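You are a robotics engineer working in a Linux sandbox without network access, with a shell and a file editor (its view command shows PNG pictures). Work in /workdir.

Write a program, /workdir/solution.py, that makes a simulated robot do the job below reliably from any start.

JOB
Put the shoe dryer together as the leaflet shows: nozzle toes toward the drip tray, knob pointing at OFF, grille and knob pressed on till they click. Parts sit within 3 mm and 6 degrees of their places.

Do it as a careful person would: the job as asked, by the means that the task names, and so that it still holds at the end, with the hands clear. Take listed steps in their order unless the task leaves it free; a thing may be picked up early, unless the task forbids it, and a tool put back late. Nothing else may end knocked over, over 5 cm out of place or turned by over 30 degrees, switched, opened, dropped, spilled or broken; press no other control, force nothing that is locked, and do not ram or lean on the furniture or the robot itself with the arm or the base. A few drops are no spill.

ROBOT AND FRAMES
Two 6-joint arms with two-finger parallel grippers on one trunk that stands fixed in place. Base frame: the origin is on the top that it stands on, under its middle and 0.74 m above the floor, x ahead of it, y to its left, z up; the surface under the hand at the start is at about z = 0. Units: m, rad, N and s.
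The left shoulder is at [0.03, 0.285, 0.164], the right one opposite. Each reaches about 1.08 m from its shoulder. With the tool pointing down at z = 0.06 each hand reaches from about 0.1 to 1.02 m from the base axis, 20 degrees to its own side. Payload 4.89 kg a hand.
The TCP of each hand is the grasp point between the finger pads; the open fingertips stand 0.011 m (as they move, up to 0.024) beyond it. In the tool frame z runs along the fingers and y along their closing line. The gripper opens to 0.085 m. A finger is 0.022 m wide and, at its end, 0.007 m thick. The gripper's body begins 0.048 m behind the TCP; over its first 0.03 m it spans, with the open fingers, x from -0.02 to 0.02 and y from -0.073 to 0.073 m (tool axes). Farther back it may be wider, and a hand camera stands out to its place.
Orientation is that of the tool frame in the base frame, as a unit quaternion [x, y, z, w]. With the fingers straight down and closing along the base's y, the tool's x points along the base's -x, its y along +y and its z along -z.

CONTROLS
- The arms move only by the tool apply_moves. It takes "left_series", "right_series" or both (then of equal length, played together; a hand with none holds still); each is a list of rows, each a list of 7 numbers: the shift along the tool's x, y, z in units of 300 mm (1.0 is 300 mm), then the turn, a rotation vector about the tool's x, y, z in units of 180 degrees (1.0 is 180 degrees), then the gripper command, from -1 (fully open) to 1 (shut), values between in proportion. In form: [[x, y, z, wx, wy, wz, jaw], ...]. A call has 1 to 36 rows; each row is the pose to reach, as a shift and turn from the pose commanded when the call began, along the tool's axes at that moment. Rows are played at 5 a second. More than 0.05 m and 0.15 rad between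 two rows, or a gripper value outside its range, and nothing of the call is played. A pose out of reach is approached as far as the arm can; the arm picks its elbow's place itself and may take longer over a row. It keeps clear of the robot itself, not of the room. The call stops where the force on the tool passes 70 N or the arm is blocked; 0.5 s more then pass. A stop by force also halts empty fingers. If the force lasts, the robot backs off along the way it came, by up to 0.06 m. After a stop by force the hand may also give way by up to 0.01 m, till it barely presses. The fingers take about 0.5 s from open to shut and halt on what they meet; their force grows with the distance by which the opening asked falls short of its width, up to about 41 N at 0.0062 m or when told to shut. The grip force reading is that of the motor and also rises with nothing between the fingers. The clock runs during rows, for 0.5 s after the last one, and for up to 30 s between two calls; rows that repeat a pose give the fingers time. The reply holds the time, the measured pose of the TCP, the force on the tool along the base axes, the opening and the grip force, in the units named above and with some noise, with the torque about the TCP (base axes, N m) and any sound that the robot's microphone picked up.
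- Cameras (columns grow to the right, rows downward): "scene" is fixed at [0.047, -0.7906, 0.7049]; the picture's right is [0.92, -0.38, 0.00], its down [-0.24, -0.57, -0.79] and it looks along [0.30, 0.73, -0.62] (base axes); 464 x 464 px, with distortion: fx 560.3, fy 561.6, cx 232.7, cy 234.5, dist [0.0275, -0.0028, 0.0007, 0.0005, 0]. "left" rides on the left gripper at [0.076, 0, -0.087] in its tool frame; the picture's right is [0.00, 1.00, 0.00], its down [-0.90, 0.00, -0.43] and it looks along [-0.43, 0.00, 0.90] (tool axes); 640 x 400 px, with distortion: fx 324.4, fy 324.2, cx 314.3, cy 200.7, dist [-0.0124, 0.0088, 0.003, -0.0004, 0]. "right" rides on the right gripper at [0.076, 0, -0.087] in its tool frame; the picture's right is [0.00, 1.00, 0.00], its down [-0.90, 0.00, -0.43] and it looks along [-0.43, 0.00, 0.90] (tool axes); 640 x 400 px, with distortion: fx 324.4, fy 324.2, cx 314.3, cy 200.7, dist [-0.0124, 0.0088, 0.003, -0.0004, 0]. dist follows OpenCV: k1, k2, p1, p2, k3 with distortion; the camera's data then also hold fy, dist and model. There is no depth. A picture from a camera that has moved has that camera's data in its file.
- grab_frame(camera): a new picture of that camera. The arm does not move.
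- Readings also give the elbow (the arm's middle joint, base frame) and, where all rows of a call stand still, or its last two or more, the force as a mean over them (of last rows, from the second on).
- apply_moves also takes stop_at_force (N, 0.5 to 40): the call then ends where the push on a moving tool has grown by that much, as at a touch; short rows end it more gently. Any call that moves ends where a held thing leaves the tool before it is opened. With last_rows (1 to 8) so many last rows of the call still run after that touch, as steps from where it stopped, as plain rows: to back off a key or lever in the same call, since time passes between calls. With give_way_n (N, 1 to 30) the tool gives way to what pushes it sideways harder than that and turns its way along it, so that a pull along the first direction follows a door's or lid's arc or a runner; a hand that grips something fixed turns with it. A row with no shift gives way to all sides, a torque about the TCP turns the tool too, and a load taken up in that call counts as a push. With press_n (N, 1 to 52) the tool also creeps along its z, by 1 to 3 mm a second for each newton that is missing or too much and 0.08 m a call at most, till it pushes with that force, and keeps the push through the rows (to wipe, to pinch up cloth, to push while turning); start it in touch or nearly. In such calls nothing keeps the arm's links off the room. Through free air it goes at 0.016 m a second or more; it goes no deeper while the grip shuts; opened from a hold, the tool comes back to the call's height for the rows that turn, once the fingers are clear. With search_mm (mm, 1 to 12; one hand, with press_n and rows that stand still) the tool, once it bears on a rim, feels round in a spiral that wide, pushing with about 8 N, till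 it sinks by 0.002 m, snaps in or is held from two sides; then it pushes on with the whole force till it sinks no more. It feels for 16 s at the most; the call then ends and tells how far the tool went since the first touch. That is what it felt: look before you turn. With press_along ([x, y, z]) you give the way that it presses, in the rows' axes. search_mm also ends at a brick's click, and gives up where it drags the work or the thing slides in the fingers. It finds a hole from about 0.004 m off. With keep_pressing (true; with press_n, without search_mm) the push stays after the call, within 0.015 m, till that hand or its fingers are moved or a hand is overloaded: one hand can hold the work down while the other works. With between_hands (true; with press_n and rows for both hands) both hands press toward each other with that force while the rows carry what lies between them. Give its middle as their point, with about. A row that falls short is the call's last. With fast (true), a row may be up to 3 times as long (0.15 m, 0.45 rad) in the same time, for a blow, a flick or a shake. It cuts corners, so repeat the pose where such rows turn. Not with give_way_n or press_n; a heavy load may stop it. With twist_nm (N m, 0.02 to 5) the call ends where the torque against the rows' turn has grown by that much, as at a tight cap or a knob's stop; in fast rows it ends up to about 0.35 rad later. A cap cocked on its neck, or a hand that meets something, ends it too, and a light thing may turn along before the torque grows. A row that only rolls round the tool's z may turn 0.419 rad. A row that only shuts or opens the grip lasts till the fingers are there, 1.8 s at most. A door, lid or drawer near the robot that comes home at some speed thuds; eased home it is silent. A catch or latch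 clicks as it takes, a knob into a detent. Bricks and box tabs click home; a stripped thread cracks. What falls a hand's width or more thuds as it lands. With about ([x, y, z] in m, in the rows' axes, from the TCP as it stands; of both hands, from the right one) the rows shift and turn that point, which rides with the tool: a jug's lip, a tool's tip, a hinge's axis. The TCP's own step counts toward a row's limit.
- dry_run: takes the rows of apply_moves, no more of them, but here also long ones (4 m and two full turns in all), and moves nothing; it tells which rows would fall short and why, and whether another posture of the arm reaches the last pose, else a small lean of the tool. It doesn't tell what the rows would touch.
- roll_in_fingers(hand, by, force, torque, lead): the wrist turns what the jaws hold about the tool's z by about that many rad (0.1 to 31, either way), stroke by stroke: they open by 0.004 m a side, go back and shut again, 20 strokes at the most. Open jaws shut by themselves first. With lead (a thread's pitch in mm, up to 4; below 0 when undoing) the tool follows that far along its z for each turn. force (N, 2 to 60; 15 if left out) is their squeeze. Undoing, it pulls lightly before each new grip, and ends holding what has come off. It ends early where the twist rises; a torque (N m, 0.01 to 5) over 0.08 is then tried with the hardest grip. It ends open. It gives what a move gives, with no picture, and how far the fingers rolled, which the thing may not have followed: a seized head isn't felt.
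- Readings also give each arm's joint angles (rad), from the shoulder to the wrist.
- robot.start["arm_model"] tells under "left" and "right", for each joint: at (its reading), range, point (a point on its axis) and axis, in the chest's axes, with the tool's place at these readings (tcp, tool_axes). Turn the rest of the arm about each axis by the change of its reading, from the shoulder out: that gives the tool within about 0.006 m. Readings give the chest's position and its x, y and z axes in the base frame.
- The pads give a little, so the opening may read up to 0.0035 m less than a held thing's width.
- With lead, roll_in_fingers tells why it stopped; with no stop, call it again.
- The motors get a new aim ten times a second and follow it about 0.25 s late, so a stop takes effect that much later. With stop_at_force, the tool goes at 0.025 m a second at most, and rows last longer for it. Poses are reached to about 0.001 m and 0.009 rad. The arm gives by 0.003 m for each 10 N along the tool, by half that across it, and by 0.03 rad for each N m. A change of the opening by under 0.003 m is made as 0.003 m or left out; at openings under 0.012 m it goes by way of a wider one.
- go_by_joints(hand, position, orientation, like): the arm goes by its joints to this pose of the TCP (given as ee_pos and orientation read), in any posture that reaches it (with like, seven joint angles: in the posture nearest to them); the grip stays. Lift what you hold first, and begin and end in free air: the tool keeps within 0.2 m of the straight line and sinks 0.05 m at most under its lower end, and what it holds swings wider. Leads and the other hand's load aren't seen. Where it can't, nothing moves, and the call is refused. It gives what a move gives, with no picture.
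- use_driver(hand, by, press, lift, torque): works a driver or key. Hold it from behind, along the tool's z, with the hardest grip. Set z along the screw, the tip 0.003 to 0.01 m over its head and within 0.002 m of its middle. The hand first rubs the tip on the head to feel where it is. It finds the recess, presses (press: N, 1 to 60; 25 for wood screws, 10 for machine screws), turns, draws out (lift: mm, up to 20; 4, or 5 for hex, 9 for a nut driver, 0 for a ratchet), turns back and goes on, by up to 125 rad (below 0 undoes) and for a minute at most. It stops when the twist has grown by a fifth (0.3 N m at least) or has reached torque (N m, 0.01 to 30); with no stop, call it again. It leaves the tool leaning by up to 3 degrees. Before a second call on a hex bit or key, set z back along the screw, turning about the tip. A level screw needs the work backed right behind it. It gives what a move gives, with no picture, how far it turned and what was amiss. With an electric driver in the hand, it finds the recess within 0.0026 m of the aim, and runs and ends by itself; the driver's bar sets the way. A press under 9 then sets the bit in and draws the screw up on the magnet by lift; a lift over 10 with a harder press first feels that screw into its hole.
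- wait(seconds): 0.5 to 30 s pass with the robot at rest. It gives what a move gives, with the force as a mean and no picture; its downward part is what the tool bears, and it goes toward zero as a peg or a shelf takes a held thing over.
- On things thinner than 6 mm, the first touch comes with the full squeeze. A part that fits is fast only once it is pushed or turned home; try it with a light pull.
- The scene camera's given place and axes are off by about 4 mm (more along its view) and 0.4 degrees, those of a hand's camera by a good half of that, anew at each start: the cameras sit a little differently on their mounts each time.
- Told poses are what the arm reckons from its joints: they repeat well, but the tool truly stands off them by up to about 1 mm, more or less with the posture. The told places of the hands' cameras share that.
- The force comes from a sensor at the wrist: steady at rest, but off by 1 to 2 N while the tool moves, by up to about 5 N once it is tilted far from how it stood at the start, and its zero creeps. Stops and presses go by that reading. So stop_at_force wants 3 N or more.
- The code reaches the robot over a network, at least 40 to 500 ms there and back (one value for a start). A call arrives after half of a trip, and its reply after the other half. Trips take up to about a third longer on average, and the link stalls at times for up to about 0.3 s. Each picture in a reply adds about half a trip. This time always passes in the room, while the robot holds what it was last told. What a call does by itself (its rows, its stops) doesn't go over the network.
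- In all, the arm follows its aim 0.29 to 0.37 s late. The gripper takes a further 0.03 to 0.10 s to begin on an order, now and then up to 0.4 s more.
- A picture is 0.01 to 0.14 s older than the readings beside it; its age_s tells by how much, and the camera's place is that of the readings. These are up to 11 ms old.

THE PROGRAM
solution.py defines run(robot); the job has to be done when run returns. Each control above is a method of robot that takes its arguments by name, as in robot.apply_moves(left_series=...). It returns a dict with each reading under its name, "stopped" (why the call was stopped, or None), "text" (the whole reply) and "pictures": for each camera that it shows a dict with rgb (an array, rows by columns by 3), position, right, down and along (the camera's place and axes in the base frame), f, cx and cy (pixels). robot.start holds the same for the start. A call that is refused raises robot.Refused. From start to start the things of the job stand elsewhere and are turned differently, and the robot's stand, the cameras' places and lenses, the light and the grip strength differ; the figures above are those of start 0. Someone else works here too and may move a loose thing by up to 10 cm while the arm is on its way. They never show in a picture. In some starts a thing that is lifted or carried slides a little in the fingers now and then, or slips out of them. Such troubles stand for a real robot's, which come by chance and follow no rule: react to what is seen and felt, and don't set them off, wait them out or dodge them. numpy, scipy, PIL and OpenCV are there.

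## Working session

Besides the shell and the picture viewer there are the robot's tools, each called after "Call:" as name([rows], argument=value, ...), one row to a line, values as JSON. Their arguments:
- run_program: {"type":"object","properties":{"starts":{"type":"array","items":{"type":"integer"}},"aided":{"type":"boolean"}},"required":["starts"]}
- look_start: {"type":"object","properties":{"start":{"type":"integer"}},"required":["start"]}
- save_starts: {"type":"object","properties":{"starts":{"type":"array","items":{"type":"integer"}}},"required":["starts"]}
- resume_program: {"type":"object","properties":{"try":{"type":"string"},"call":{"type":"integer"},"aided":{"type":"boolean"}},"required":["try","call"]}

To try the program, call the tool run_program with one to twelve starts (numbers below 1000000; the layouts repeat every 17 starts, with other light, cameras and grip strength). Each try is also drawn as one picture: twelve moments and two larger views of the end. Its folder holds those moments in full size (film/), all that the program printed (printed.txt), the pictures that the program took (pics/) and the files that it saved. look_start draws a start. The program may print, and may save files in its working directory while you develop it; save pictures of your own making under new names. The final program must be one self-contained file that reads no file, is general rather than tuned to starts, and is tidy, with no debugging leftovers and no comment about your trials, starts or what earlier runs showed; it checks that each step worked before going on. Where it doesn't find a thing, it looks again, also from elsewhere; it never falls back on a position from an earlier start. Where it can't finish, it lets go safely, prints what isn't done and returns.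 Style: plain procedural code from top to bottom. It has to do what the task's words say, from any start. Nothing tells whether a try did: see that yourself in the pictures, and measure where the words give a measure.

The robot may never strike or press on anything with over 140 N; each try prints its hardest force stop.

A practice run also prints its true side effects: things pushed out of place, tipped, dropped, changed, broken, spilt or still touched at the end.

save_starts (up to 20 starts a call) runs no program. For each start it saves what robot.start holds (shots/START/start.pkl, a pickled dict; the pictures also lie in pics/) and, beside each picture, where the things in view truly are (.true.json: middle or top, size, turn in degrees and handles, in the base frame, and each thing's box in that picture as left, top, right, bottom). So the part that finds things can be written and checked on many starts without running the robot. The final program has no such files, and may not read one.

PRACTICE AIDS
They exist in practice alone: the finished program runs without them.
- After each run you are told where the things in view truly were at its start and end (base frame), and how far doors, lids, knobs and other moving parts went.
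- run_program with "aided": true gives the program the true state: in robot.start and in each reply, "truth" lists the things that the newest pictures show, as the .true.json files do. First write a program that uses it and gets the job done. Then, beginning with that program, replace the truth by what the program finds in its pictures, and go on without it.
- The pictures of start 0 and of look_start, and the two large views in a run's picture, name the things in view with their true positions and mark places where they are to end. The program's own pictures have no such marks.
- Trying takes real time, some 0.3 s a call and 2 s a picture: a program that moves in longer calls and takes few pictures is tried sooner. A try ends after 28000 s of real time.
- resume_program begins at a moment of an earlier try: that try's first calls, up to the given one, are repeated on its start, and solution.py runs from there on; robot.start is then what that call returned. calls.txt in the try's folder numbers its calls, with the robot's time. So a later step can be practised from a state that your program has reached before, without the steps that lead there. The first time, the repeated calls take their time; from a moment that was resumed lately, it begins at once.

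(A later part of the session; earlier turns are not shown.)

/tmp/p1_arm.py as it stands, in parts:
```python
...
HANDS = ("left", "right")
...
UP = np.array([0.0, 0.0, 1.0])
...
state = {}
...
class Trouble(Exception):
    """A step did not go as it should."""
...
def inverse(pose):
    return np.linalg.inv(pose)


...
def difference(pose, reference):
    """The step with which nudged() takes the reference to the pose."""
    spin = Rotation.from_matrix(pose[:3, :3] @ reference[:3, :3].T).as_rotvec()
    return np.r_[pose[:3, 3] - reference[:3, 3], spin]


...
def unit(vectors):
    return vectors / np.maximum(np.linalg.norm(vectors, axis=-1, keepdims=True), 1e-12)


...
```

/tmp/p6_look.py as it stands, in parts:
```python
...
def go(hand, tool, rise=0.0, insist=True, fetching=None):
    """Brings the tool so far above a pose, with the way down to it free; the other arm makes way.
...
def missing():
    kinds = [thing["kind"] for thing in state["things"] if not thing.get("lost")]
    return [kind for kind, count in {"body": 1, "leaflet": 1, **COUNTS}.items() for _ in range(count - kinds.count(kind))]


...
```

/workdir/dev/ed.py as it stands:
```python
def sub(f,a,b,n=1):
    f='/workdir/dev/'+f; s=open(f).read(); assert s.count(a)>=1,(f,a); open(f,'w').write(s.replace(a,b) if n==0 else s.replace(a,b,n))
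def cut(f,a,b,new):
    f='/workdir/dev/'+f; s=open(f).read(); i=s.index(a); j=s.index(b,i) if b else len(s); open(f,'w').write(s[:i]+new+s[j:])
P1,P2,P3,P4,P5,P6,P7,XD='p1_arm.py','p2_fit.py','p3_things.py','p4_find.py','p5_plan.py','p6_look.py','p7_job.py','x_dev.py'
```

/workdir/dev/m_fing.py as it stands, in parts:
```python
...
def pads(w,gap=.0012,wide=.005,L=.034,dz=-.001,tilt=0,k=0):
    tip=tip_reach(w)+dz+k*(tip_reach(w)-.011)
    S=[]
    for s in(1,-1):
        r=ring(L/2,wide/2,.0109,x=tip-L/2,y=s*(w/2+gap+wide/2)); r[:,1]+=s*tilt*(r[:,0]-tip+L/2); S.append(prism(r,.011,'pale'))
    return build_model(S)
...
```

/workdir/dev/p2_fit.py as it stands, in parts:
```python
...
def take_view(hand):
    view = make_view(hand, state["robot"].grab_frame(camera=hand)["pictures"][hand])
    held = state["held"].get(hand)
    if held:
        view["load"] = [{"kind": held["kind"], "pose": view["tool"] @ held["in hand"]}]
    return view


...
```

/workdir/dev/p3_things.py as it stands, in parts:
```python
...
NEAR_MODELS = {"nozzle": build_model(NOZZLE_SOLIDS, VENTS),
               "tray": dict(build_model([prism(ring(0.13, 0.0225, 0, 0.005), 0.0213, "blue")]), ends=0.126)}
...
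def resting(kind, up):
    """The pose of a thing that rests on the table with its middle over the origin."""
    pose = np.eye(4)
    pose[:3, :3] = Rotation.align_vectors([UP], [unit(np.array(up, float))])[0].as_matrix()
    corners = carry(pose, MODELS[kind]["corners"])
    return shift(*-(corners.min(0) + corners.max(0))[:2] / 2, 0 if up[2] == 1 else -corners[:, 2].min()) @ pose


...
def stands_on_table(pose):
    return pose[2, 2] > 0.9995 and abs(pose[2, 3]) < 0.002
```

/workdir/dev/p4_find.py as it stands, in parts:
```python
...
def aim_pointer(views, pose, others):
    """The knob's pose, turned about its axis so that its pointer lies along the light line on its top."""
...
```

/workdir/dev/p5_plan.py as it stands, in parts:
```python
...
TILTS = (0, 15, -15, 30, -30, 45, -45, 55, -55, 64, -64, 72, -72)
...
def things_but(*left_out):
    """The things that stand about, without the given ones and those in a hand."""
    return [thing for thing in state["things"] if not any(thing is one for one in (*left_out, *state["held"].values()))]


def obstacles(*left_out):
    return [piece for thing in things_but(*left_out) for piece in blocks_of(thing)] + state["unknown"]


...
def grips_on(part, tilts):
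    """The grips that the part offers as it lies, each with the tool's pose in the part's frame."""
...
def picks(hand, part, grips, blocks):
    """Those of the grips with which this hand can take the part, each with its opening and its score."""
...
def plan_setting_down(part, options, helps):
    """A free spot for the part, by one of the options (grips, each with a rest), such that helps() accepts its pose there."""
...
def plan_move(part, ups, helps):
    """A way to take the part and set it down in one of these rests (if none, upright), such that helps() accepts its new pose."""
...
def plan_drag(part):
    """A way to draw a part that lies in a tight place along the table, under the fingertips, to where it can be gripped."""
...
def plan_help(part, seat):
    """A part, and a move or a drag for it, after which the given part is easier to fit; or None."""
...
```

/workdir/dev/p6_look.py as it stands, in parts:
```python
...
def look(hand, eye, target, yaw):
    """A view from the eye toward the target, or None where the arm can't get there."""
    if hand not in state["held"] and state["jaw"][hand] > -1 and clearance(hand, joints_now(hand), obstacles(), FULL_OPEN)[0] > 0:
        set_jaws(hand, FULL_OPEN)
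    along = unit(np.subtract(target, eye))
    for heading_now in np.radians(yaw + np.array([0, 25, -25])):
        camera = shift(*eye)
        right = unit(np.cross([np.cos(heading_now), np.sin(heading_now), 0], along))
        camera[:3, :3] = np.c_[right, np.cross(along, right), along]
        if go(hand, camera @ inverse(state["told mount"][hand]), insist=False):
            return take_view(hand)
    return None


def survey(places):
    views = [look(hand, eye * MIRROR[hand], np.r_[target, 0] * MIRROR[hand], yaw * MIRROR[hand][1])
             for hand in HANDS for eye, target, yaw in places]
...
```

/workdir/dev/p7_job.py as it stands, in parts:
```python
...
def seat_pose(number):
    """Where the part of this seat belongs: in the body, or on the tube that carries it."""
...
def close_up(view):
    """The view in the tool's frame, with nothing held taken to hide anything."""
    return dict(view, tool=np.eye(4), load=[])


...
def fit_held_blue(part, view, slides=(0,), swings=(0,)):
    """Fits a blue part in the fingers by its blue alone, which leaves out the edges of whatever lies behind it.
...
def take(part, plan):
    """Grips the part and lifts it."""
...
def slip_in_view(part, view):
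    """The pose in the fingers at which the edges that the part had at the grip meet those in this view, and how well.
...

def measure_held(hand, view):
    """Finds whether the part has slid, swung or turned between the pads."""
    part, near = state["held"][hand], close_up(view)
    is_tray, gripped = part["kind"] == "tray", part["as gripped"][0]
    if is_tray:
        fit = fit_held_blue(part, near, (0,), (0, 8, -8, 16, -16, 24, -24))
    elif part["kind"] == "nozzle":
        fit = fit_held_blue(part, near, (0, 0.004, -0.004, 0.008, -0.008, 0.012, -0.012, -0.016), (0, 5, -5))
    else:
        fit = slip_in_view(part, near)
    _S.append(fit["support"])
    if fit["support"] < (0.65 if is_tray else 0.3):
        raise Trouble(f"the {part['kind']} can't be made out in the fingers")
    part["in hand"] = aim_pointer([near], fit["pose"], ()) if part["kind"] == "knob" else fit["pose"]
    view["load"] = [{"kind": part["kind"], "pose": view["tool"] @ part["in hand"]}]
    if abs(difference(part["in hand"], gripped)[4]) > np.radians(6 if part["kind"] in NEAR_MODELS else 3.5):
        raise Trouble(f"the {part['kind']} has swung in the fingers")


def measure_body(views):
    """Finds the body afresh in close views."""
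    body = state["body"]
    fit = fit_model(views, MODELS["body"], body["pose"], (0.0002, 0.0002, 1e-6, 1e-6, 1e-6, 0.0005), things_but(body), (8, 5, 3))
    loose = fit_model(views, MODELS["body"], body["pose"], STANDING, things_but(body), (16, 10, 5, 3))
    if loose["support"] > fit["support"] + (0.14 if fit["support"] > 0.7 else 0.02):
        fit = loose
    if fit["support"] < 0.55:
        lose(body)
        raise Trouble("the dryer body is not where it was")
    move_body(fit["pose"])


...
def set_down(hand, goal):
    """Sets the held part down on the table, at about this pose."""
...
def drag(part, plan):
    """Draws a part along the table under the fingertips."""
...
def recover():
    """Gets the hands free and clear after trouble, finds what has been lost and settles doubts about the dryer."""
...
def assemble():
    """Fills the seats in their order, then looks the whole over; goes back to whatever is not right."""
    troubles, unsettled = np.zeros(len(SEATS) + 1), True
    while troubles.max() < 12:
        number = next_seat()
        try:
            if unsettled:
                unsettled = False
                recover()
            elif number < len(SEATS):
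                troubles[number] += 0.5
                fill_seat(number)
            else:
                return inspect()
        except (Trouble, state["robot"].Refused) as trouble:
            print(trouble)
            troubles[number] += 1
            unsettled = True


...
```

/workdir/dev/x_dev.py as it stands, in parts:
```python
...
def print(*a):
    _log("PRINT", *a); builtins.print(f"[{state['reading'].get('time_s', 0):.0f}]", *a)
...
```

```bash
cd /workdir; ls dev/x_*; cat dev/x_tray.py; cat dev/x_drop.py 2>/dev/null; cat dev/build.sh; cat dev/p4_find.py | sed -n 1,113p
```

```text
dev/x_base.py
dev/x_collect.py
dev/x_dev.py
dev/x_drop.py
dev/x_dry.py
dev/x_exp.py
dev/x_insert.py
dev/x_insert2.py
dev/x_small.py
dev/x_tray.py

# ---- experiment: the tray alone, first let go at a wrong place
import os, random
SEATS[:] = [SEATS[4]]
_insert = insert; _DONE = []
def insert(hand, number):
    if _DONE: return _insert(hand, number)
    _DONE.append(1)
    n = len(open('/tmp/xcount').read()) if os.path.exists('/tmp/xcount') else random.SystemRandom().randrange(99)
    try: open('/tmp/xcount', 'a').write('x')
    except Exception: pass
    dx, dy, yaw = [(0.006, 0, 0), (0, -0.006, 0), (-0.025, 0, 0), (0.06, 0, 0), (0, -0.012, 4), (0, -0.022, 0)][n % 6]
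    print('misplace', dx, dy, yaw)
    seat = sight(hand, number)
    off = state['body']['pose'][:3, :3] @ [dx, dy, 0]
    hold_at(hand, shift(*off[:2], 0.016) @ seat @ turn('z', yaw))


# ================================================================ drop data collection (dev only)
_rng = np.random.default_rng()
def _drop(part, number):
    kind, _, entry, _ = SEATS[number]
    seat = seat_pose(number)
    plan = plan_fitting(part, seat)
    if not plan:
        h = plan_help(part, seat)
        if not h or h[0] is not part: return None
        plan = h[1]
    take(part, plan); hand = plan['hand']
    height = max(entry + 0.04, RISE - seat[2, 3])
    goal = shift(z=height) @ seat @ inverse(part['in hand'])
    now = tool_now(hand)
    gap = goal[:3, 3] - now[:3, 3]; L = np.linalg.norm(gap[:2])
    back = min(L * .9, _rng.choice([0.0, 0.04, 0.08, 0.12, 0.16, 0.22]) + _rng.uniform(0, .04))
    mid = now.copy(); mid[:3, 3] += gap * (1 - back / max(L, 1e-3)); mid[2, 3] = max(mid[2, 3], now[2, 3] + max(0, gap[2]) * min(1, 1.3 - back / max(L, 1e-3))) + .01
    way = np.r_[unit(gap[:2]), 0]
    pre = shift(*(-0.06 * way)) @ mid
    if not any(go(hand, shift(z=z) @ pre) for z in (0, .04, .09)): print('no way'); return put_away(hand)
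    t = tool_now(hand); v = _rng.choice([0.0, 0.012, 0.03])
    poses = [shift(*(way * min(0.06, .03 * k) + way * v * max(0, k - 2))) @ t for k in range(1, 6)]
    rows = rows_for(hand, poses, t)
    for r in rows[2:]: r[6] = float(max(-1, 1 - 2 * (part['width'] + .008) / FULL_OPEN))
    state['jaw'][hand] = rows[-1][6]
    state['reading'] = state['robot'].apply_moves(**{hand + '_series': rows})
    part['pose'] = tool_now(hand) @ part['in hand']; del state['held'][hand], part['as gripped']
    lose(part); state['doubt'] = False
    spot = np.r_[state['lost'][-1][:2], .03]
    set_jaws(hand, FULL_OPEN)
    hands = [hand, OTHER[hand]]
    n0 = len(_REC)
    views = look_around(hands, spot, 0.38, ((0, 0), (90, 20), (-90, 20), (180, 20), (0, 25)), 3)
    known = [middle(t) for t in state['things']] + _DROPPED
    ts = [t for r in _REC[n0:] for t in r['truth'] if _KIND.get(t['name']) == kind and min(np.linalg.norm(t['centre'] - k) for k in known) > .02]
    state['lost'] = []
    if not ts: print('DROP', kind, 'unseen'); return None
    t = min(ts, key=lambda t: np.linalg.norm(t['centre'] - spot)); c = np.array(t['centre']); n1 = len(_REC)
    a = _rng.choice([0, 0, 45, -45])
    views += look_around(hands, c, 0.25, ((a, 0), (a + 90, 30), (a - 90, 30), (180, 30), (a, 30), (45, 30), (-45, 30)), 3)
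    b = carry(inverse(state['body']['pose']), c)
    _DATA.append(dict(kind=kind, far=list(range(n0, n1)), near=list(range(n1, len(_REC))), truth=t, spot=spot))
    _log('DROP', kind, t, 'in body', b.round(3))
    n = len(state['things']); find_parts(views, .65); new = [x for x in state['things'][n:] if x['kind'] == kind and np.linalg.norm(middle(x) - c) < .02]
    state['things'] = state['things'][:n] + new[:1]
    if new: return new[0]
    _DROPPED.append(c); r = max(t['size']) / 2
    state['unknown'].append(block(shift(*c[:2]) @ turn('z', t['yaw']), r, r if kind != 'tray' else .03, 0, min(t['foot_top_z'][1], c[2] + r), .01))
    COUNTS[kind] -= 1
_DATA, _DROPPED = [], []
def run(robot):
    robot = _Robot(robot)
    state.update({"robot": robot, "reading": robot.start, "jaw": {hand: -1.0 for hand in HANDS}, "mount": {}, "told mount": {},
                  "calibrated": set(), "table tint": {}, "things": [], "held": {}, "lost": [], "doubt": False, "parked": set(),
                  "balks": {hand: [] for hand in HANDS}, "unknown": [block(shift(0.7, 0.02), 0.27, 0.36, 0, 0.275)]})
    t0 = time.time()
    try:
        explore()
        k = _rng.choice([0, 0, 0, 1, 2, 5, 5])
        for number in range(len(SEATS)):
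            kind = SEATS[number][0]
            for rep in range(3 if number < 5 else 2 if number in (5, 9, 10) else 1):
                if time.time() - t0 > 2400: return
                try:
                    if number < k:
                        if not part_in(number): fill_seat(number)
                        continue
                    parts = [t for t in things_but() if t['kind'] == kind and t.get('seat') is None and (t.get('n') == number if rep else 'n' not in t)]
                    if not parts: break
                    parts[0]['n'] = number
                    new = _drop(parts[0], number)
                    if new: new['n'] = number
                except (Trouble, robot.Refused) as e:
                    print(e)
                    try: recover()
                    except (Trouble, robot.Refused) as e: print(e)
    except BaseException:
        print(traceback.format_exc()[-1500:])
    finally:
        pickle.dump(_REC, open('rec.pkl', 'wb')); pickle.dump(_DATA, open('drops.pkl', 'wb'))
        builtins.print(len(_DATA), 'drops')
#!/bin/bash
# build.sh [dev]
cd /workdir
cat dev/p[1-7]_*.py > solution.py
if [ "$1" != "" ]; then cat dev/x_dev.py >> solution.py; fi
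for f in "${@:2}"; do cat $f >> solution.py; done
python3 -c "import ast;ast.parse(open('/workdir/solution.py').read())" && wc -l solution.py

# ---------------------------------------------------------------- finding things

CELL = 0.005
LAYERS = np.array([0.003, 0.009, 0.018, 0.034, 0.052, 0.072, 0.09])
VOXELS = np.stack(np.meshgrid(LAYERS, np.arange(-0.08, 0.8, CELL), np.arange(-0.72, 0.72, CELL), indexing="ij"), -1)[..., [1, 2, 0]]
COLOURS = ("grey", "dark", "blue", "red", "green", "not table")
STANDING = (0.006, 0.006, 1e-6, 1e-6, 1e-6, 0.2)
LYING = (0.006, 0.006, 0.0003, 0.01, 0.01, 0.2)
FREE = (0.006, 0.006, 0.006, 0.25, 0.25, 0.25)


def ramp(values, low, high):
    return np.clip((values - low) / (high - low), 0, 1)


def colour_classes(view):
    """How well each pixel fits each colour class, judged against the colour of the table top."""
    if "classes" not in view:
        logs = np.log(view["image"] + 8)
        tints = logs @ np.array([[1 / 3, -1, -0.5], [1 / 3, 0, 1], [1 / 3, 1, -0.5]], np.float32)
        ground = VOXELS[0, 8:118:2, 49:249:2].reshape(-1, 3)
        ground = ground[in_sight(view, ground)]
        if len(ground) > 200 or view["hand"] not in state["table tint"]:
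            top = sample(tints, project(view, ground)[0][None])[0]
            top = top[np.abs(top[:, 2] - np.median(top[:, 2])) < 0.06]
            state["table tint"][view["hand"]] = np.median(top[top[:, 1] < np.percentile(top[:, 1], 20) + 0.06], 0)
        bright, blue, green = np.moveaxis(tints - state["table tint"][view["hand"]], -1, 0)
        plain = ramp(blue, 0.55, 0.45) * ramp(np.abs(green), 0.17, 0.11)
        grey = plain * np.maximum(ramp(blue, 0.06, 0.13), ramp(bright, -0.65, -0.95))
        dark = grey * ramp(bright, 0.05, -0.25)
        view["classes"] = np.stack([
            grey, dark, ramp(blue, 0.42, 0.58), ramp(green, -0.13, -0.22) * ramp(blue, 0.1, -0.1),
            np.maximum(ramp(green, 0.08, 0.2), 0.15 * dark), 1 - plain + grey], -1).astype(np.float16)
    return view["classes"]


def colours_at(views, points, others=()):
    """The mean fit to each colour class of the pixels on which the points show, and in how many views they show."""
    total, count = np.zeros((len(points), len(COLOURS)), np.float32), np.zeros(len(points), np.float32)
    for view in views:
        seen = np.flatnonzero(in_sight(view, points, others))
        u, v = np.round(project(view, points[seen])[0]).astype(int).T
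        total[seen] += colour_classes(view)[v, u]
        count[seen] += 1
    return total / (count[:, None] + 0.2), count


def measure_table(views, others):
    """Sets the limits of the work space at the dark gaps along the table's edges, where these show."""
    for name, way, first, margin in (("left wall", (0, 1), 0.48, 0.003), ("far wall", (1, 0), 0.6, 0.003),
                                     ("right edge", (0, -1), 0.42, 0.0)):
        across = np.arange(first, first + 0.3, 0.002)
        along = np.arange(-0.1, 0.68, 0.01) if way[1] else np.arange(-0.5, 0.55, 0.01)
        points = across[:, None, None] * np.r_[way, 0] + along[:, None] * np.abs(np.r_[way[::-1], 0])
        drops, seen = 0, 0
        for view in views:
            shown = in_sight(view, points.reshape(-1, 3), others).reshape(points.shape[:2])
            shown = shown[:-3] & shown[3:]
            light = np.log(sample(view["image"], project(view, points)[0]).mean(-1) + 8)
            drops, seen = drops + (shown * np.clip(light[:-3] - light[3:], -0.6, 0.6)).sum(1), seen + shown.sum(1)
        drops = drops / (seen + 15)
        if drops.max() > 0.15:
            state[name] = across[np.argmax(drops > 0.75 * drops.max())] + 0.003 + margin


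def colour_votes(views, others, beyond=0.0):
    """For each colour class, its share in the views of each voxel over the table, or so far beyond its free edge."""
    x, y = VOXELS[..., 0], VOXELS[..., 1]
    inside = (x < state["far wall"]) & (y < state["left wall"]) & (y > -state["right edge"] - beyond)
    votes = np.zeros(inside.shape + (len(COLOURS) + 1,), np.float32)
    colours, count = colours_at(views, VOXELS[inside], others)
    votes[inside] = np.c_[colours, 0.3 + 0.7 * (count > 0)]
    return {name: np.ascontiguousarray(votes[..., k]) for k, name in enumerate(COLOURS + ("seen",))}


def likely_poses(votes, kind, up):
    """(score, pose) wherever the thing's colour fills its shape and ends around it."""
    colour, period, _ = KINDS[kind]
    rest = resting(kind, up)
    size = np.linalg.norm(MODELS[kind]["half"])
    cells = np.arange(-int(size / CELL) - 4, int(size / CELL) + 5) * CELL
    points = np.stack(np.meshgrid(LAYERS, cells, cells, indexing="ij"), -1)[..., [1, 2, 0]]
    yaws = np.arange(0, (period if abs(up[2]) == 1 else 360) or 1, 6 if size > 0.1 else 15)
    scores = []
    for yaw in yaws:
        distance = model_distance(kind, turn("z", yaw) @ rest, points)
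        inside = distance < 0.001
        around = (distance > 0.005) & (distance < 0.017) & inside.any((1, 2))[:, None, None]
        around = np.float32(0.6 * around / around.sum())
        pairs = [*zip(votes[colour], np.float32(inside / inside.sum()) - around), (votes["seen"][0], around.sum(0))]
        scores.append(sum(cv2.filter2D(layer, -1, kernel, borderType=cv2.BORDER_CONSTANT)
                          for layer, kernel in pairs if kernel.any()) - 0.6)
    scores = np.array(scores)
    peaks = (scores == maximum_filter(scores, (3, 7, 7), mode="wrap")) & (scores > 0.15)
    return [(scores[k, i, j], shift(*VOXELS[0, i, j, :2]) @ turn("z", yaws[k]) @ rest) for k, i, j in np.argwhere(peaks)]


def aim_pointer(views, pose, others):
    """The knob's pose, turned about its axis so that its pointer lies along the light line on its top."""
    angles = np.arange(0, 360, 4)
    line = [(0, y, 0.0197) for y in (0.005, 0.008, 0.011)]
    points = np.array([carry(pose @ turn("z", angle), line) for angle in angles])
    light = np.zeros(len(angles))
    for view in views:
        if in_sight(view, points.reshape(-1, 3), others).all() and unit(carry(inverse(pose), camera_pose(view)[:3, 3]))[2] > 0.2:
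            values = np.log(sample(view["image"], project(view, points)[0]).mean(-1) + 8).mean(1)
            light += (values - np.median(values)) / np.linalg.norm(camera_pose(view)[:3, 3] - pose[:3, 3]) ** 2
    pose = pose @ turn("z", angles[np.argmax(light)])
    fit = fit_model(views, POINTER, pose, (0.001, 0.001, 1e-6, 1e-6, 1e-6, 0.2), others, (5, 3, 3))
    return pose @ turn("z", heading(inverse(pose) @ fit["pose"]) * (fit["support"] > 0.7))
```

```bash
cd /workdir; export OMP_NUM_THREADS=1 OPENBLAS_NUM_THREADS=1; cat > dev/e.py <<'EOF'
exec(open('/workdir/dev/ed.py').read())
cut(P7,'def measure_held(','def measure_body(','''def measure_held(hand, view):
    """Finds whether the part has slid, swung or turned between the pads."""
    part, near = state["held"][hand], close_up(view)
    kind = part["kind"]
    if kind == "tray":
        fit = fit_held_blue(part, near, (0,), (0, 8, -8, 16, -16, 24, -24))
    elif kind == "nozzle":
        fit = fit_held_blue(part, near, (0, 0.004, -0.004, 0.008, -0.008, 0.012, -0.012, -0.016), (0, 5, -5))
    else:
        fit = slip_in_view(part, near)
    if fit["support"] < {"tray": 0.65, "nozzle": 0.4}.get(kind, 0.3):
        raise Trouble(f"the {kind} can't be made out in the fingers")
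    part["in hand"] = aim_pointer([near], fit["pose"], ()) if kind == "knob" else fit["pose"]
    view["load"] = [{"kind": kind, "pose": view["tool"] @ part["in hand"]}]
    if abs(difference(part["in hand"], part["as gripped"][0])[4]) > np.radians(6 if kind in NEAR_MODELS else 3.5):
        raise Trouble(f"the {kind} has swung in the fingers")


''')
sub(P6,'''        if go(hand, camera @ inverse(state["told mount"][hand]), insist=False):
            return take_view(hand)
    return None''','''        try:
            if go(hand, camera @ inverse(state["told mount"][hand]), insist=False):
                return take_view(hand)
        except Trouble as trouble:
            print(trouble)
            break
    return None''')
sub(P7,"troubles.max() < 12","troubles.max() < 18")
EOF
python dev/e.py; cat > dev/x_tumble.py <<'EOF'

# ---- experiment: parts are laid over on purpose and then stood up again
_rng = np.random.default_rng()
def _lay(part, up_of, tilts):
    grips, options = grips_on(part, tilts), []
    for hand in HANDS:
        found = []
        for grip in picks(hand, part, grips, obstacles(part)):
            up = up_of(grip)
            if up is None: continue
            rest = resting(part['kind'], up); tool = rest @ grip['tool']
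            if tool[2, 2] < -0.25: found.append(dict(grip, rest=rest))
        options += sorted(found, key=lambda o: -o['score'] + 0.01 * (o['rest'] @ o['tool'])[2, 2])[:8]
    plan = plan_setting_down(part, options, lambda pose: True)
    if not plan: print('LAY no plan', part['kind']); return False
    take(part, plan)
    try: set_down(plan['hand'], plan['goal'])
    except Trouble as e: print('LAY', e); recover()
    return True
def _toward(deg, side=0):
    def f(grip):
        z, y = grip['tool'][:3, 2], grip['tool'][:3, 1]
        back = -unit(z * [1, 1, 0])
        if np.linalg.norm(back) < .5: return None
        a = np.radians(deg)
        return tuple(unit(back * np.sin(a) + UP * np.cos(a) + side * y))
    return f
def _restore(kind, number, which):
    chain = []
    for _ in range(7):
        try:
            parts = [t for t in things_but() if t['kind'] == kind]
            bad = [t for t in parts if not stands_on_table(t['pose'])]
            if kind in missing(): chain.append('lost'); recover(); continue
            if not bad: chain.append('OK'); break
            part = bad[0]; chain.append('%.0f' % np.degrees(np.arccos(part['pose'][2, 2])))
            h = plan_help(part, seat_pose(number))
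            if not h: chain.append('STUCK'); break
            if 'way' in h[1]: chain.append('drag'); drag(*h)
            else:
                chain.append('(w%.0f t%d ->%.0f)' % (h[1]['width'] * 1000, h[1]['tilt'], np.degrees(np.arccos(min(1, h[1]['goal'][2, 2])))))
                take(*h); set_down(h[1]['hand'], h[1]['goal'])
        except Trouble as e:
            chain.append('[%s]' % e); recover()
    print('CHAIN', kind, *chain)
def assemble():
    def one(kind): 
        c = [t for t in things_but() if t['kind'] == kind and stands_on_table(t['pose'])]
        return c[_rng.integers(len(c))] if c else None
    steps = [('nozzle', 9, _toward(60, .9)), ('knob', 2, None), ('nozzle', 9, _toward(60, -.9)), ('tray', 4, _toward(122)), ('nozzle', 9, _toward(80)), ('drag', 0, 0)]
    for kind, number, f in steps:
        try:
            if kind == 'drag':
                for kind in _rng.choice(['knob', 'filter', 'wheel', 'grille', 'tray'], 2, replace=False):
                    part = one(kind); plan = plan_drag(part); before = part['pose'].copy()
                    if plan:
                        drag(part, plan); after = [t for t in things_but() if t['kind'] == kind][0]['pose']
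                        print('DRAGGED', kind, plan['way'].round(3), (after - before)[:3, 3].round(3), after[2, 2].round(2))
                continue
            part = one(kind)
            if not part: continue
            if kind == 'knob':
                for up in ((1, 0, 0), (0, 0, -1)):
                    part = [t for t in things_but() if t['kind'] == kind][0]
                    plan = plan_move(part, [up], lambda pose: True)
                    if plan: take(part, plan); set_down(plan['hand'], plan['goal'])
            else: _lay(part, f, TILTS)
        except Trouble as e:
            print('X', e); recover()
        if kind != 'drag': _restore(kind, number, 0)
EOF
bash dev/build.sh dev dev/x_tumble.py
```

```text
2509 solution.py
```

Call:
run_program(starts=[1,2,4,7], aided=true)

```text
start 1: the program ran to its end; ended at 727 s after 312 calls; force stops 0; side effects: none; picture: runs/027_start1/film.png
truly, at the start (base frame, m): dryer body middle [0.283, 0.043, 0.04], turned -88.0 degrees; fan wheel middle [0.097, -0.133, 0.014], turned 9.0 degrees; charcoal filter middle [0.177, 0.339, 0.027], turned 3.0 degrees; drip tray middle [0.29, 0.404, 0.011], turned -68.0 degrees; air tube middle [0.459, 0.058, 0.048], turned -26.0 degrees; air tube middle [0.455, 0.24, 0.048], turned -24.0 degrees; air tube middle [0.479, -0.102, 0.048], turned 149.0 degrees; air tube middle [0.452, 0.397, 0.048], turned -168.0 degrees; shoe nozzle middle [0.397, -0.197, 0.049], turned 136.0 degrees; shoe nozzle middle [0.36, -0.345, 0.049], turned -37.0 degrees; fan grille middle [0.127, -0.254, 0.012], turned -125.0 degrees; timer knob middle [0.2, -0.381, 0.01], turned -4.0 degrees; dryer leaflet middle [0.617, 0.053, 0.133], turned -90.0 degrees
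truly, at the end (base frame, m): dryer body middle [0.283, 0.043, 0.04], turned -88.0 degrees; fan wheel middle [0.097, -0.133, 0.014], turned 9.0 degrees; charcoal filter middle [0.177, 0.339, 0.027], turned 3.0 degrees; drip tray middle [0.427, 0.587, 0.011], turned -8.0 degrees; air tube middle [0.459, 0.058, 0.048], turned -26.0 degrees; air tube middle [0.455, 0.24, 0.048], turned -24.0 degrees; air tube middle [0.479, -0.102, 0.048], turned 149.0 degrees; air tube middle [0.452, 0.397, 0.048], turned -168.0 degrees; shoe nozzle middle [0.402, -0.24, 0.049], turned -90.0 degrees; shoe nozzle middle [0.481, -0.361, 0.049], turned 30.0 degrees; fan grille middle [0.156, -0.253, 0.012], turned -125.0 degrees; timer knob middle [0.39, -0.45, 0.01], turned -36.0 degrees; dryer leaflet middle [0.617, 0.053, 0.133], turned -90.0 degrees
[268] CHAIN nozzle 88 (w52 t45 ->88) 88 (w52 t-30 ->8) OK
[291] X no way to set the knob down
[324] CHAIN knob OK
[448] CHAIN nozzle 114 (w39 t55 ->8) OK
[506] CHAIN tray OK
[629] CHAIN nozzle 73 (w41 t-30 ->8) OK
[674] DRAGGED grille [0.03 0.   0.  ] [ 0.029  0.001 -0.   ] 1.0
[714] DRAGGED tray [-0.015 -0.026  0.   ] [-0.  0.  0.] 1.0
[726] Not done: filter, wheel, knob, grille, tray, tube, tube, tube, tube, nozzle, nozzle
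pecks {} views 72 calls 312 real 458 cpu 65

start 2: the program ran to its end; ended at 778 s after 287 calls; force stops 0; side effects: none; picture: runs/027_start2/film.png
truly, at the start (base frame, m): dryer body middle [0.304, -0.052, 0.04], turned -91.0 degrees; fan wheel middle [0.483, -0.354, 0.014], turned -7.0 degrees; charcoal filter middle [0.536, 0.232, 0.027], turned -128.0 degrees; drip tray middle [0.259, 0.277, 0.011], turned -77.0 degrees; air tube middle [0.354, 0.402, 0.048], turned -94.0 degrees; air tube middle [0.366, 0.327, 0.048], turned 113.0 degrees; air tube middle [0.15, 0.322, 0.048], turned 80.0 degrees; air tube middle [0.544, 0.306, 0.048], turned 0.0 degrees; shoe nozzle middle [0.328, -0.332, 0.049], turned 133.0 degrees; shoe nozzle middle [0.357, -0.48, 0.049], turned 84.0 degrees; timer knob middle [0.208, -0.419, 0.01], turned 8.0 degrees; dryer leaflet middle [0.563, -0.061, 0.133], turned -91.0 degrees
truly, at the end (base frame, m): dryer body middle [0.304, -0.052, 0.04], turned -91.0 degrees; fan wheel middle [0.483, -0.354, 0.014], turned -7.0 degrees; charcoal filter middle [0.506, 0.24, 0.027], turned -128.0 degrees; drip tray middle [0.211, 0.221, 0.011], turned 64.0 degrees; air tube middle [0.367, 0.328, 0.048], turned 113.0 degrees; air tube middle [0.15, 0.322, 0.048], turned 80.0 degrees; air tube middle [0.544, 0.306, 0.048], turned 0.0 degrees; shoe nozzle middle [0.368, -0.322, 0.049], turned 30.0 degrees; shoe nozzle middle [0.39, -0.479, 0.049], turned -2.0 degrees; fan grille middle [0.116, -0.273, 0.012], turned 93.0 degrees; timer knob middle [0.45, -0.549, 0.01], turned -16.0 degrees
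[239] CHAIN nozzle 114 (w41 t45 ->8) OK
[267] X no way to set the knob down
[304] CHAIN knob OK
[447] CHAIN nozzle 136 (w39 t55 ->20) OK
[524] CHAIN tray OK
[664] CHAIN nozzle 136 (w36 t-55 ->20) OK
[711] DRAGGED filter [-0.029  0.008  0.   ] [-0.03   0.008 -0.   ] 1.0
[761] DRAGGED grille [0.008 0.029 0.   ] [ 0.002  0.02  -0.   ] 1.0
[777] Not done: filter, wheel, knob, grille, tray, tube, tube, tube, tube, nozzle, nozzle
pecks {} views 67 calls 287 real 475 cpu 60

start 4: the program ran to its end; ended at 906 s after 338 calls; force stops 3, the hardest at 222 N; side effects: none; picture: runs/027_start4/film.png
truly, at the start (base frame, m): dryer body middle [0.303, -0.047, 0.04], turned -90.0 degrees; charcoal filter middle [0.185, 0.382, 0.027], turned 90.0 degrees; drip tray middle [0.202, 0.211, 0.011], turned 25.0 degrees; air tube middle [0.371, 0.333, 0.048], turned -13.0 degrees; air tube middle [0.447, -0.038, 0.048], turned -162.0 degrees; air tube middle [0.439, 0.098, 0.048], turned -44.0 degrees; air tube middle [0.445, 0.23, 0.048], turned 115.0 degrees; shoe nozzle middle [0.438, -0.3, 0.049], turned 85.0 degrees; shoe nozzle middle [0.444, -0.405, 0.049], turned -66.0 degrees; fan grille middle [0.229, -0.417, 0.012], turned 170.0 degrees; timer knob middle [0.427, -0.521, 0.01], turned 45.0 degrees; dryer leaflet middle [0.617, -0.047, 0.133], turned -90.0 degrees
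truly, at the end (base frame, m): dryer body middle [0.303, -0.047, 0.04], turned -90.0 degrees; charcoal filter middle [0.185, 0.382, 0.027], turned 90.0 degrees; drip tray middle [0.576, 0.421, 0.011], turned 64.0 degrees; air tube middle [0.371, 0.333, 0.048], turned -13.0 degrees; air tube middle [0.442, -0.038, 0.048], turned -166.0 degrees; air tube middle [0.483, -0.044, 0.026], turned 6.0 degrees; air tube middle [0.477, 0.195, 0.018], turned 111.0 degrees; shoe nozzle middle [0.571, -0.349, 0.049], turned 1.0 degrees; shoe nozzle middle [0.444, -0.405, 0.049], turned -66.0 degrees; fan grille middle [0.246, -0.423, 0.012], turned 168.0 degrees; timer knob middle [0.42, -0.519, 0.01], turned -167.0 degrees
[244] CHAIN nozzle 114 (w39 t-45 ->15) OK
[271] X no way to set the knob down
[313] CHAIN knob OK
[438] CHAIN nozzle 136 (w39 t-45 ->20) OK
[500] the left arm was stopped on its way: stopped in row 2 (left hand): the force on the tool passed its limit at 140 N (the readings are from after the stop); the commanded pose is now the measured one
[502] the left arm was stopped on its way: stopped in row 2 (left hand): the force on the tool passed its limit at 140 N (the readings are from after the stop); the commanded pose is now the measured one
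[651] CHAIN tray 80 (w21 t-15 ->90) [the tray has moved] 79 (w21 t-15 ->90) [the tray is not in the fingers] OK
[788] CHAIN nozzle 114 (w36 t45 ->20) OK
[842] DRAGGED wheel [-0.015  0.026  0.   ] [-0.013  0.023 -0.   ] 1.0
[896] DRAGGED grille [0.03 0.   0.  ] [ 0.019 -0.005 -0.   ] 1.0
[906] Not done: filter, wheel, knob, grille, tray, tube, tube, tube, tube, nozzle, nozzle
pecks {} views 81 calls 338 real 608 cpu 134

start 7: the program ran to its end; ended at 677 s after 266 calls; force stops 0; side effects: none; picture: runs/027_start7/film.png
truly, at the start (base frame, m): dryer body middle [0.303, -0.047, 0.04], turned -90.0 degrees; fan wheel middle [0.196, -0.301, 0.014], turned -175.0 degrees; charcoal filter middle [0.508, 0.206, 0.027], turned 95.0 degrees; drip tray middle [0.113, 0.125, 0.011], turned 85.0 degrees; air tube middle [0.455, -0.06, 0.048], turned -83.0 degrees; air tube middle [0.405, 0.177, 0.048], turned 88.0 degrees; air tube middle [0.429, 0.252, 0.048], turned 28.0 degrees; shoe nozzle middle [0.388, -0.284, 0.049], turned -119.0 degrees; shoe nozzle middle [0.362, -0.438, 0.049], turned 151.0 degrees; fan grille middle [0.202, -0.408, 0.012], turned -168.0 degrees; timer knob middle [0.244, -0.507, 0.01], turned 72.0 degrees; dryer leaflet middle [0.611, -0.074, 0.133], turned -86.0 degrees
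truly, at the end (base frame, m): dryer body middle [0.303, -0.047, 0.04], turned -90.0 degrees; fan wheel middle [0.196, -0.301, 0.014], turned -175.0 degrees; charcoal filter middle [0.537, 0.206, 0.027], turned 95.0 degrees; drip tray middle [0.113, 0.125, 0.011], turned 85.0 degrees; air tube middle [0.455, -0.06, 0.048], turned -83.0 degrees; air tube middle [0.405, 0.177, 0.048], turned 88.0 degrees; air tube middle [0.429, 0.252, 0.048], turned 28.0 degrees; shoe nozzle middle [0.431, -0.31, 0.049], turned -90.0 degrees; shoe nozzle middle [0.362, -0.438, 0.049], turned 151.0 degrees; fan grille middle [0.202, -0.408, 0.012], turned -168.0 degrees; timer knob middle [0.395, -0.554, 0.01], turned 112.0 degrees
[162] X something has been moved
[178] CHAIN nozzle OK
[297] CHAIN knob 91 (w31 t30 ->30) OK
[442] CHAIN nozzle 87 (w52 t30 ->15) OK
[458] X the tray has moved
[458] CHAIN tray OK
[578] CHAIN nozzle 74 (w41 t-30 ->8) OK
[620] DRAGGED knob [0.03 0.   0.  ] [ 0.025  0.001 -0.   ] 1.0
[669] DRAGGED filter [0.03 0.   0.  ] [ 0.029 -0.    -0.   ] 1.0
[676] Not done: filter, wheel, knob, grille, tray, tube, tube, tube, tube, nozzle, nozzle
pecks {} views 68 calls 266 real 432 cpu 72
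```

```bash
cd /workdir; ls; ls dev; ls runs | tail -30; wc -l dev/p*.py
```

```text
dev
lay.py
pics
runs
shots
solution.py
start0
bak24
bak26
build.sh
cache.pkl
dlib.py
dplan0.txt
drops_020.pkl
dsheet.py
e.py
ed.py
filter.pkl
geo.py
grips.pkl
gt_020_0.pkl
gt_020_1.pkl
kin0.py
layouts.pkl
lg.sh
m_body.py
m_body2.py
m_cal.py
m_fing.py
m_parts.py
m_tray.py
mk_cache.py
mk_grips.py
mk_nozzle.py
mk_seat.py
mk_tray.py
nozpar.pkl
nozzle.pkl
o1.txt
p1_arm.py
p2_fit.py
p3_things.py
p4_find.py
p5_plan.py
p6_look.py
p7_job.py
run_find.sh
s55.pkl
s62.pkl
seat.pkl
sheet.py
solution_019.py
t1.py
t2.py
t3.py
t4.py
t_dplan.py
t_dry.py
t_find.py
t_grips.py
t_gt.py
t_held.py
t_held2.py
t_held3.py
t_insp.py
t_nozzle.py
t_plan.py
t_plan2.py
t_rests.py
t_seat.py
t_slips.py
t_tray.py
t_tumble.py
tray.pkl
tube.pkl
vlib.py
x_base.py
x_collect.py
x_dev.py
x_drop.py
x_dry.py
x_exp.py
x_insert.py
x_insert2.py
x_small.py
x_tray.py
x_tumble.py
xlib.py
024_start62
024_start68
024_start70
024_start71
024_start72
024_start73
024_start74
024_start75
025_start1
025_start2
025_start3
025_start4
025_start5
025_start6
026_start50
026_start76
026_start77
026_start78
026_start79
026_start80
026_start81
026_start82
026_start83
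026_start84
026_start85
026_start86
027_start1
027_start2
027_start4
027_start7
   372 dev/p1_arm.py
   269 dev/p2_fit.py
    98 dev/p3_things.py
   342 dev/p4_find.py
   406 dev/p5_plan.py
   248 dev/p6_look.py
   604 dev/p7_job.py
  2339 total
```

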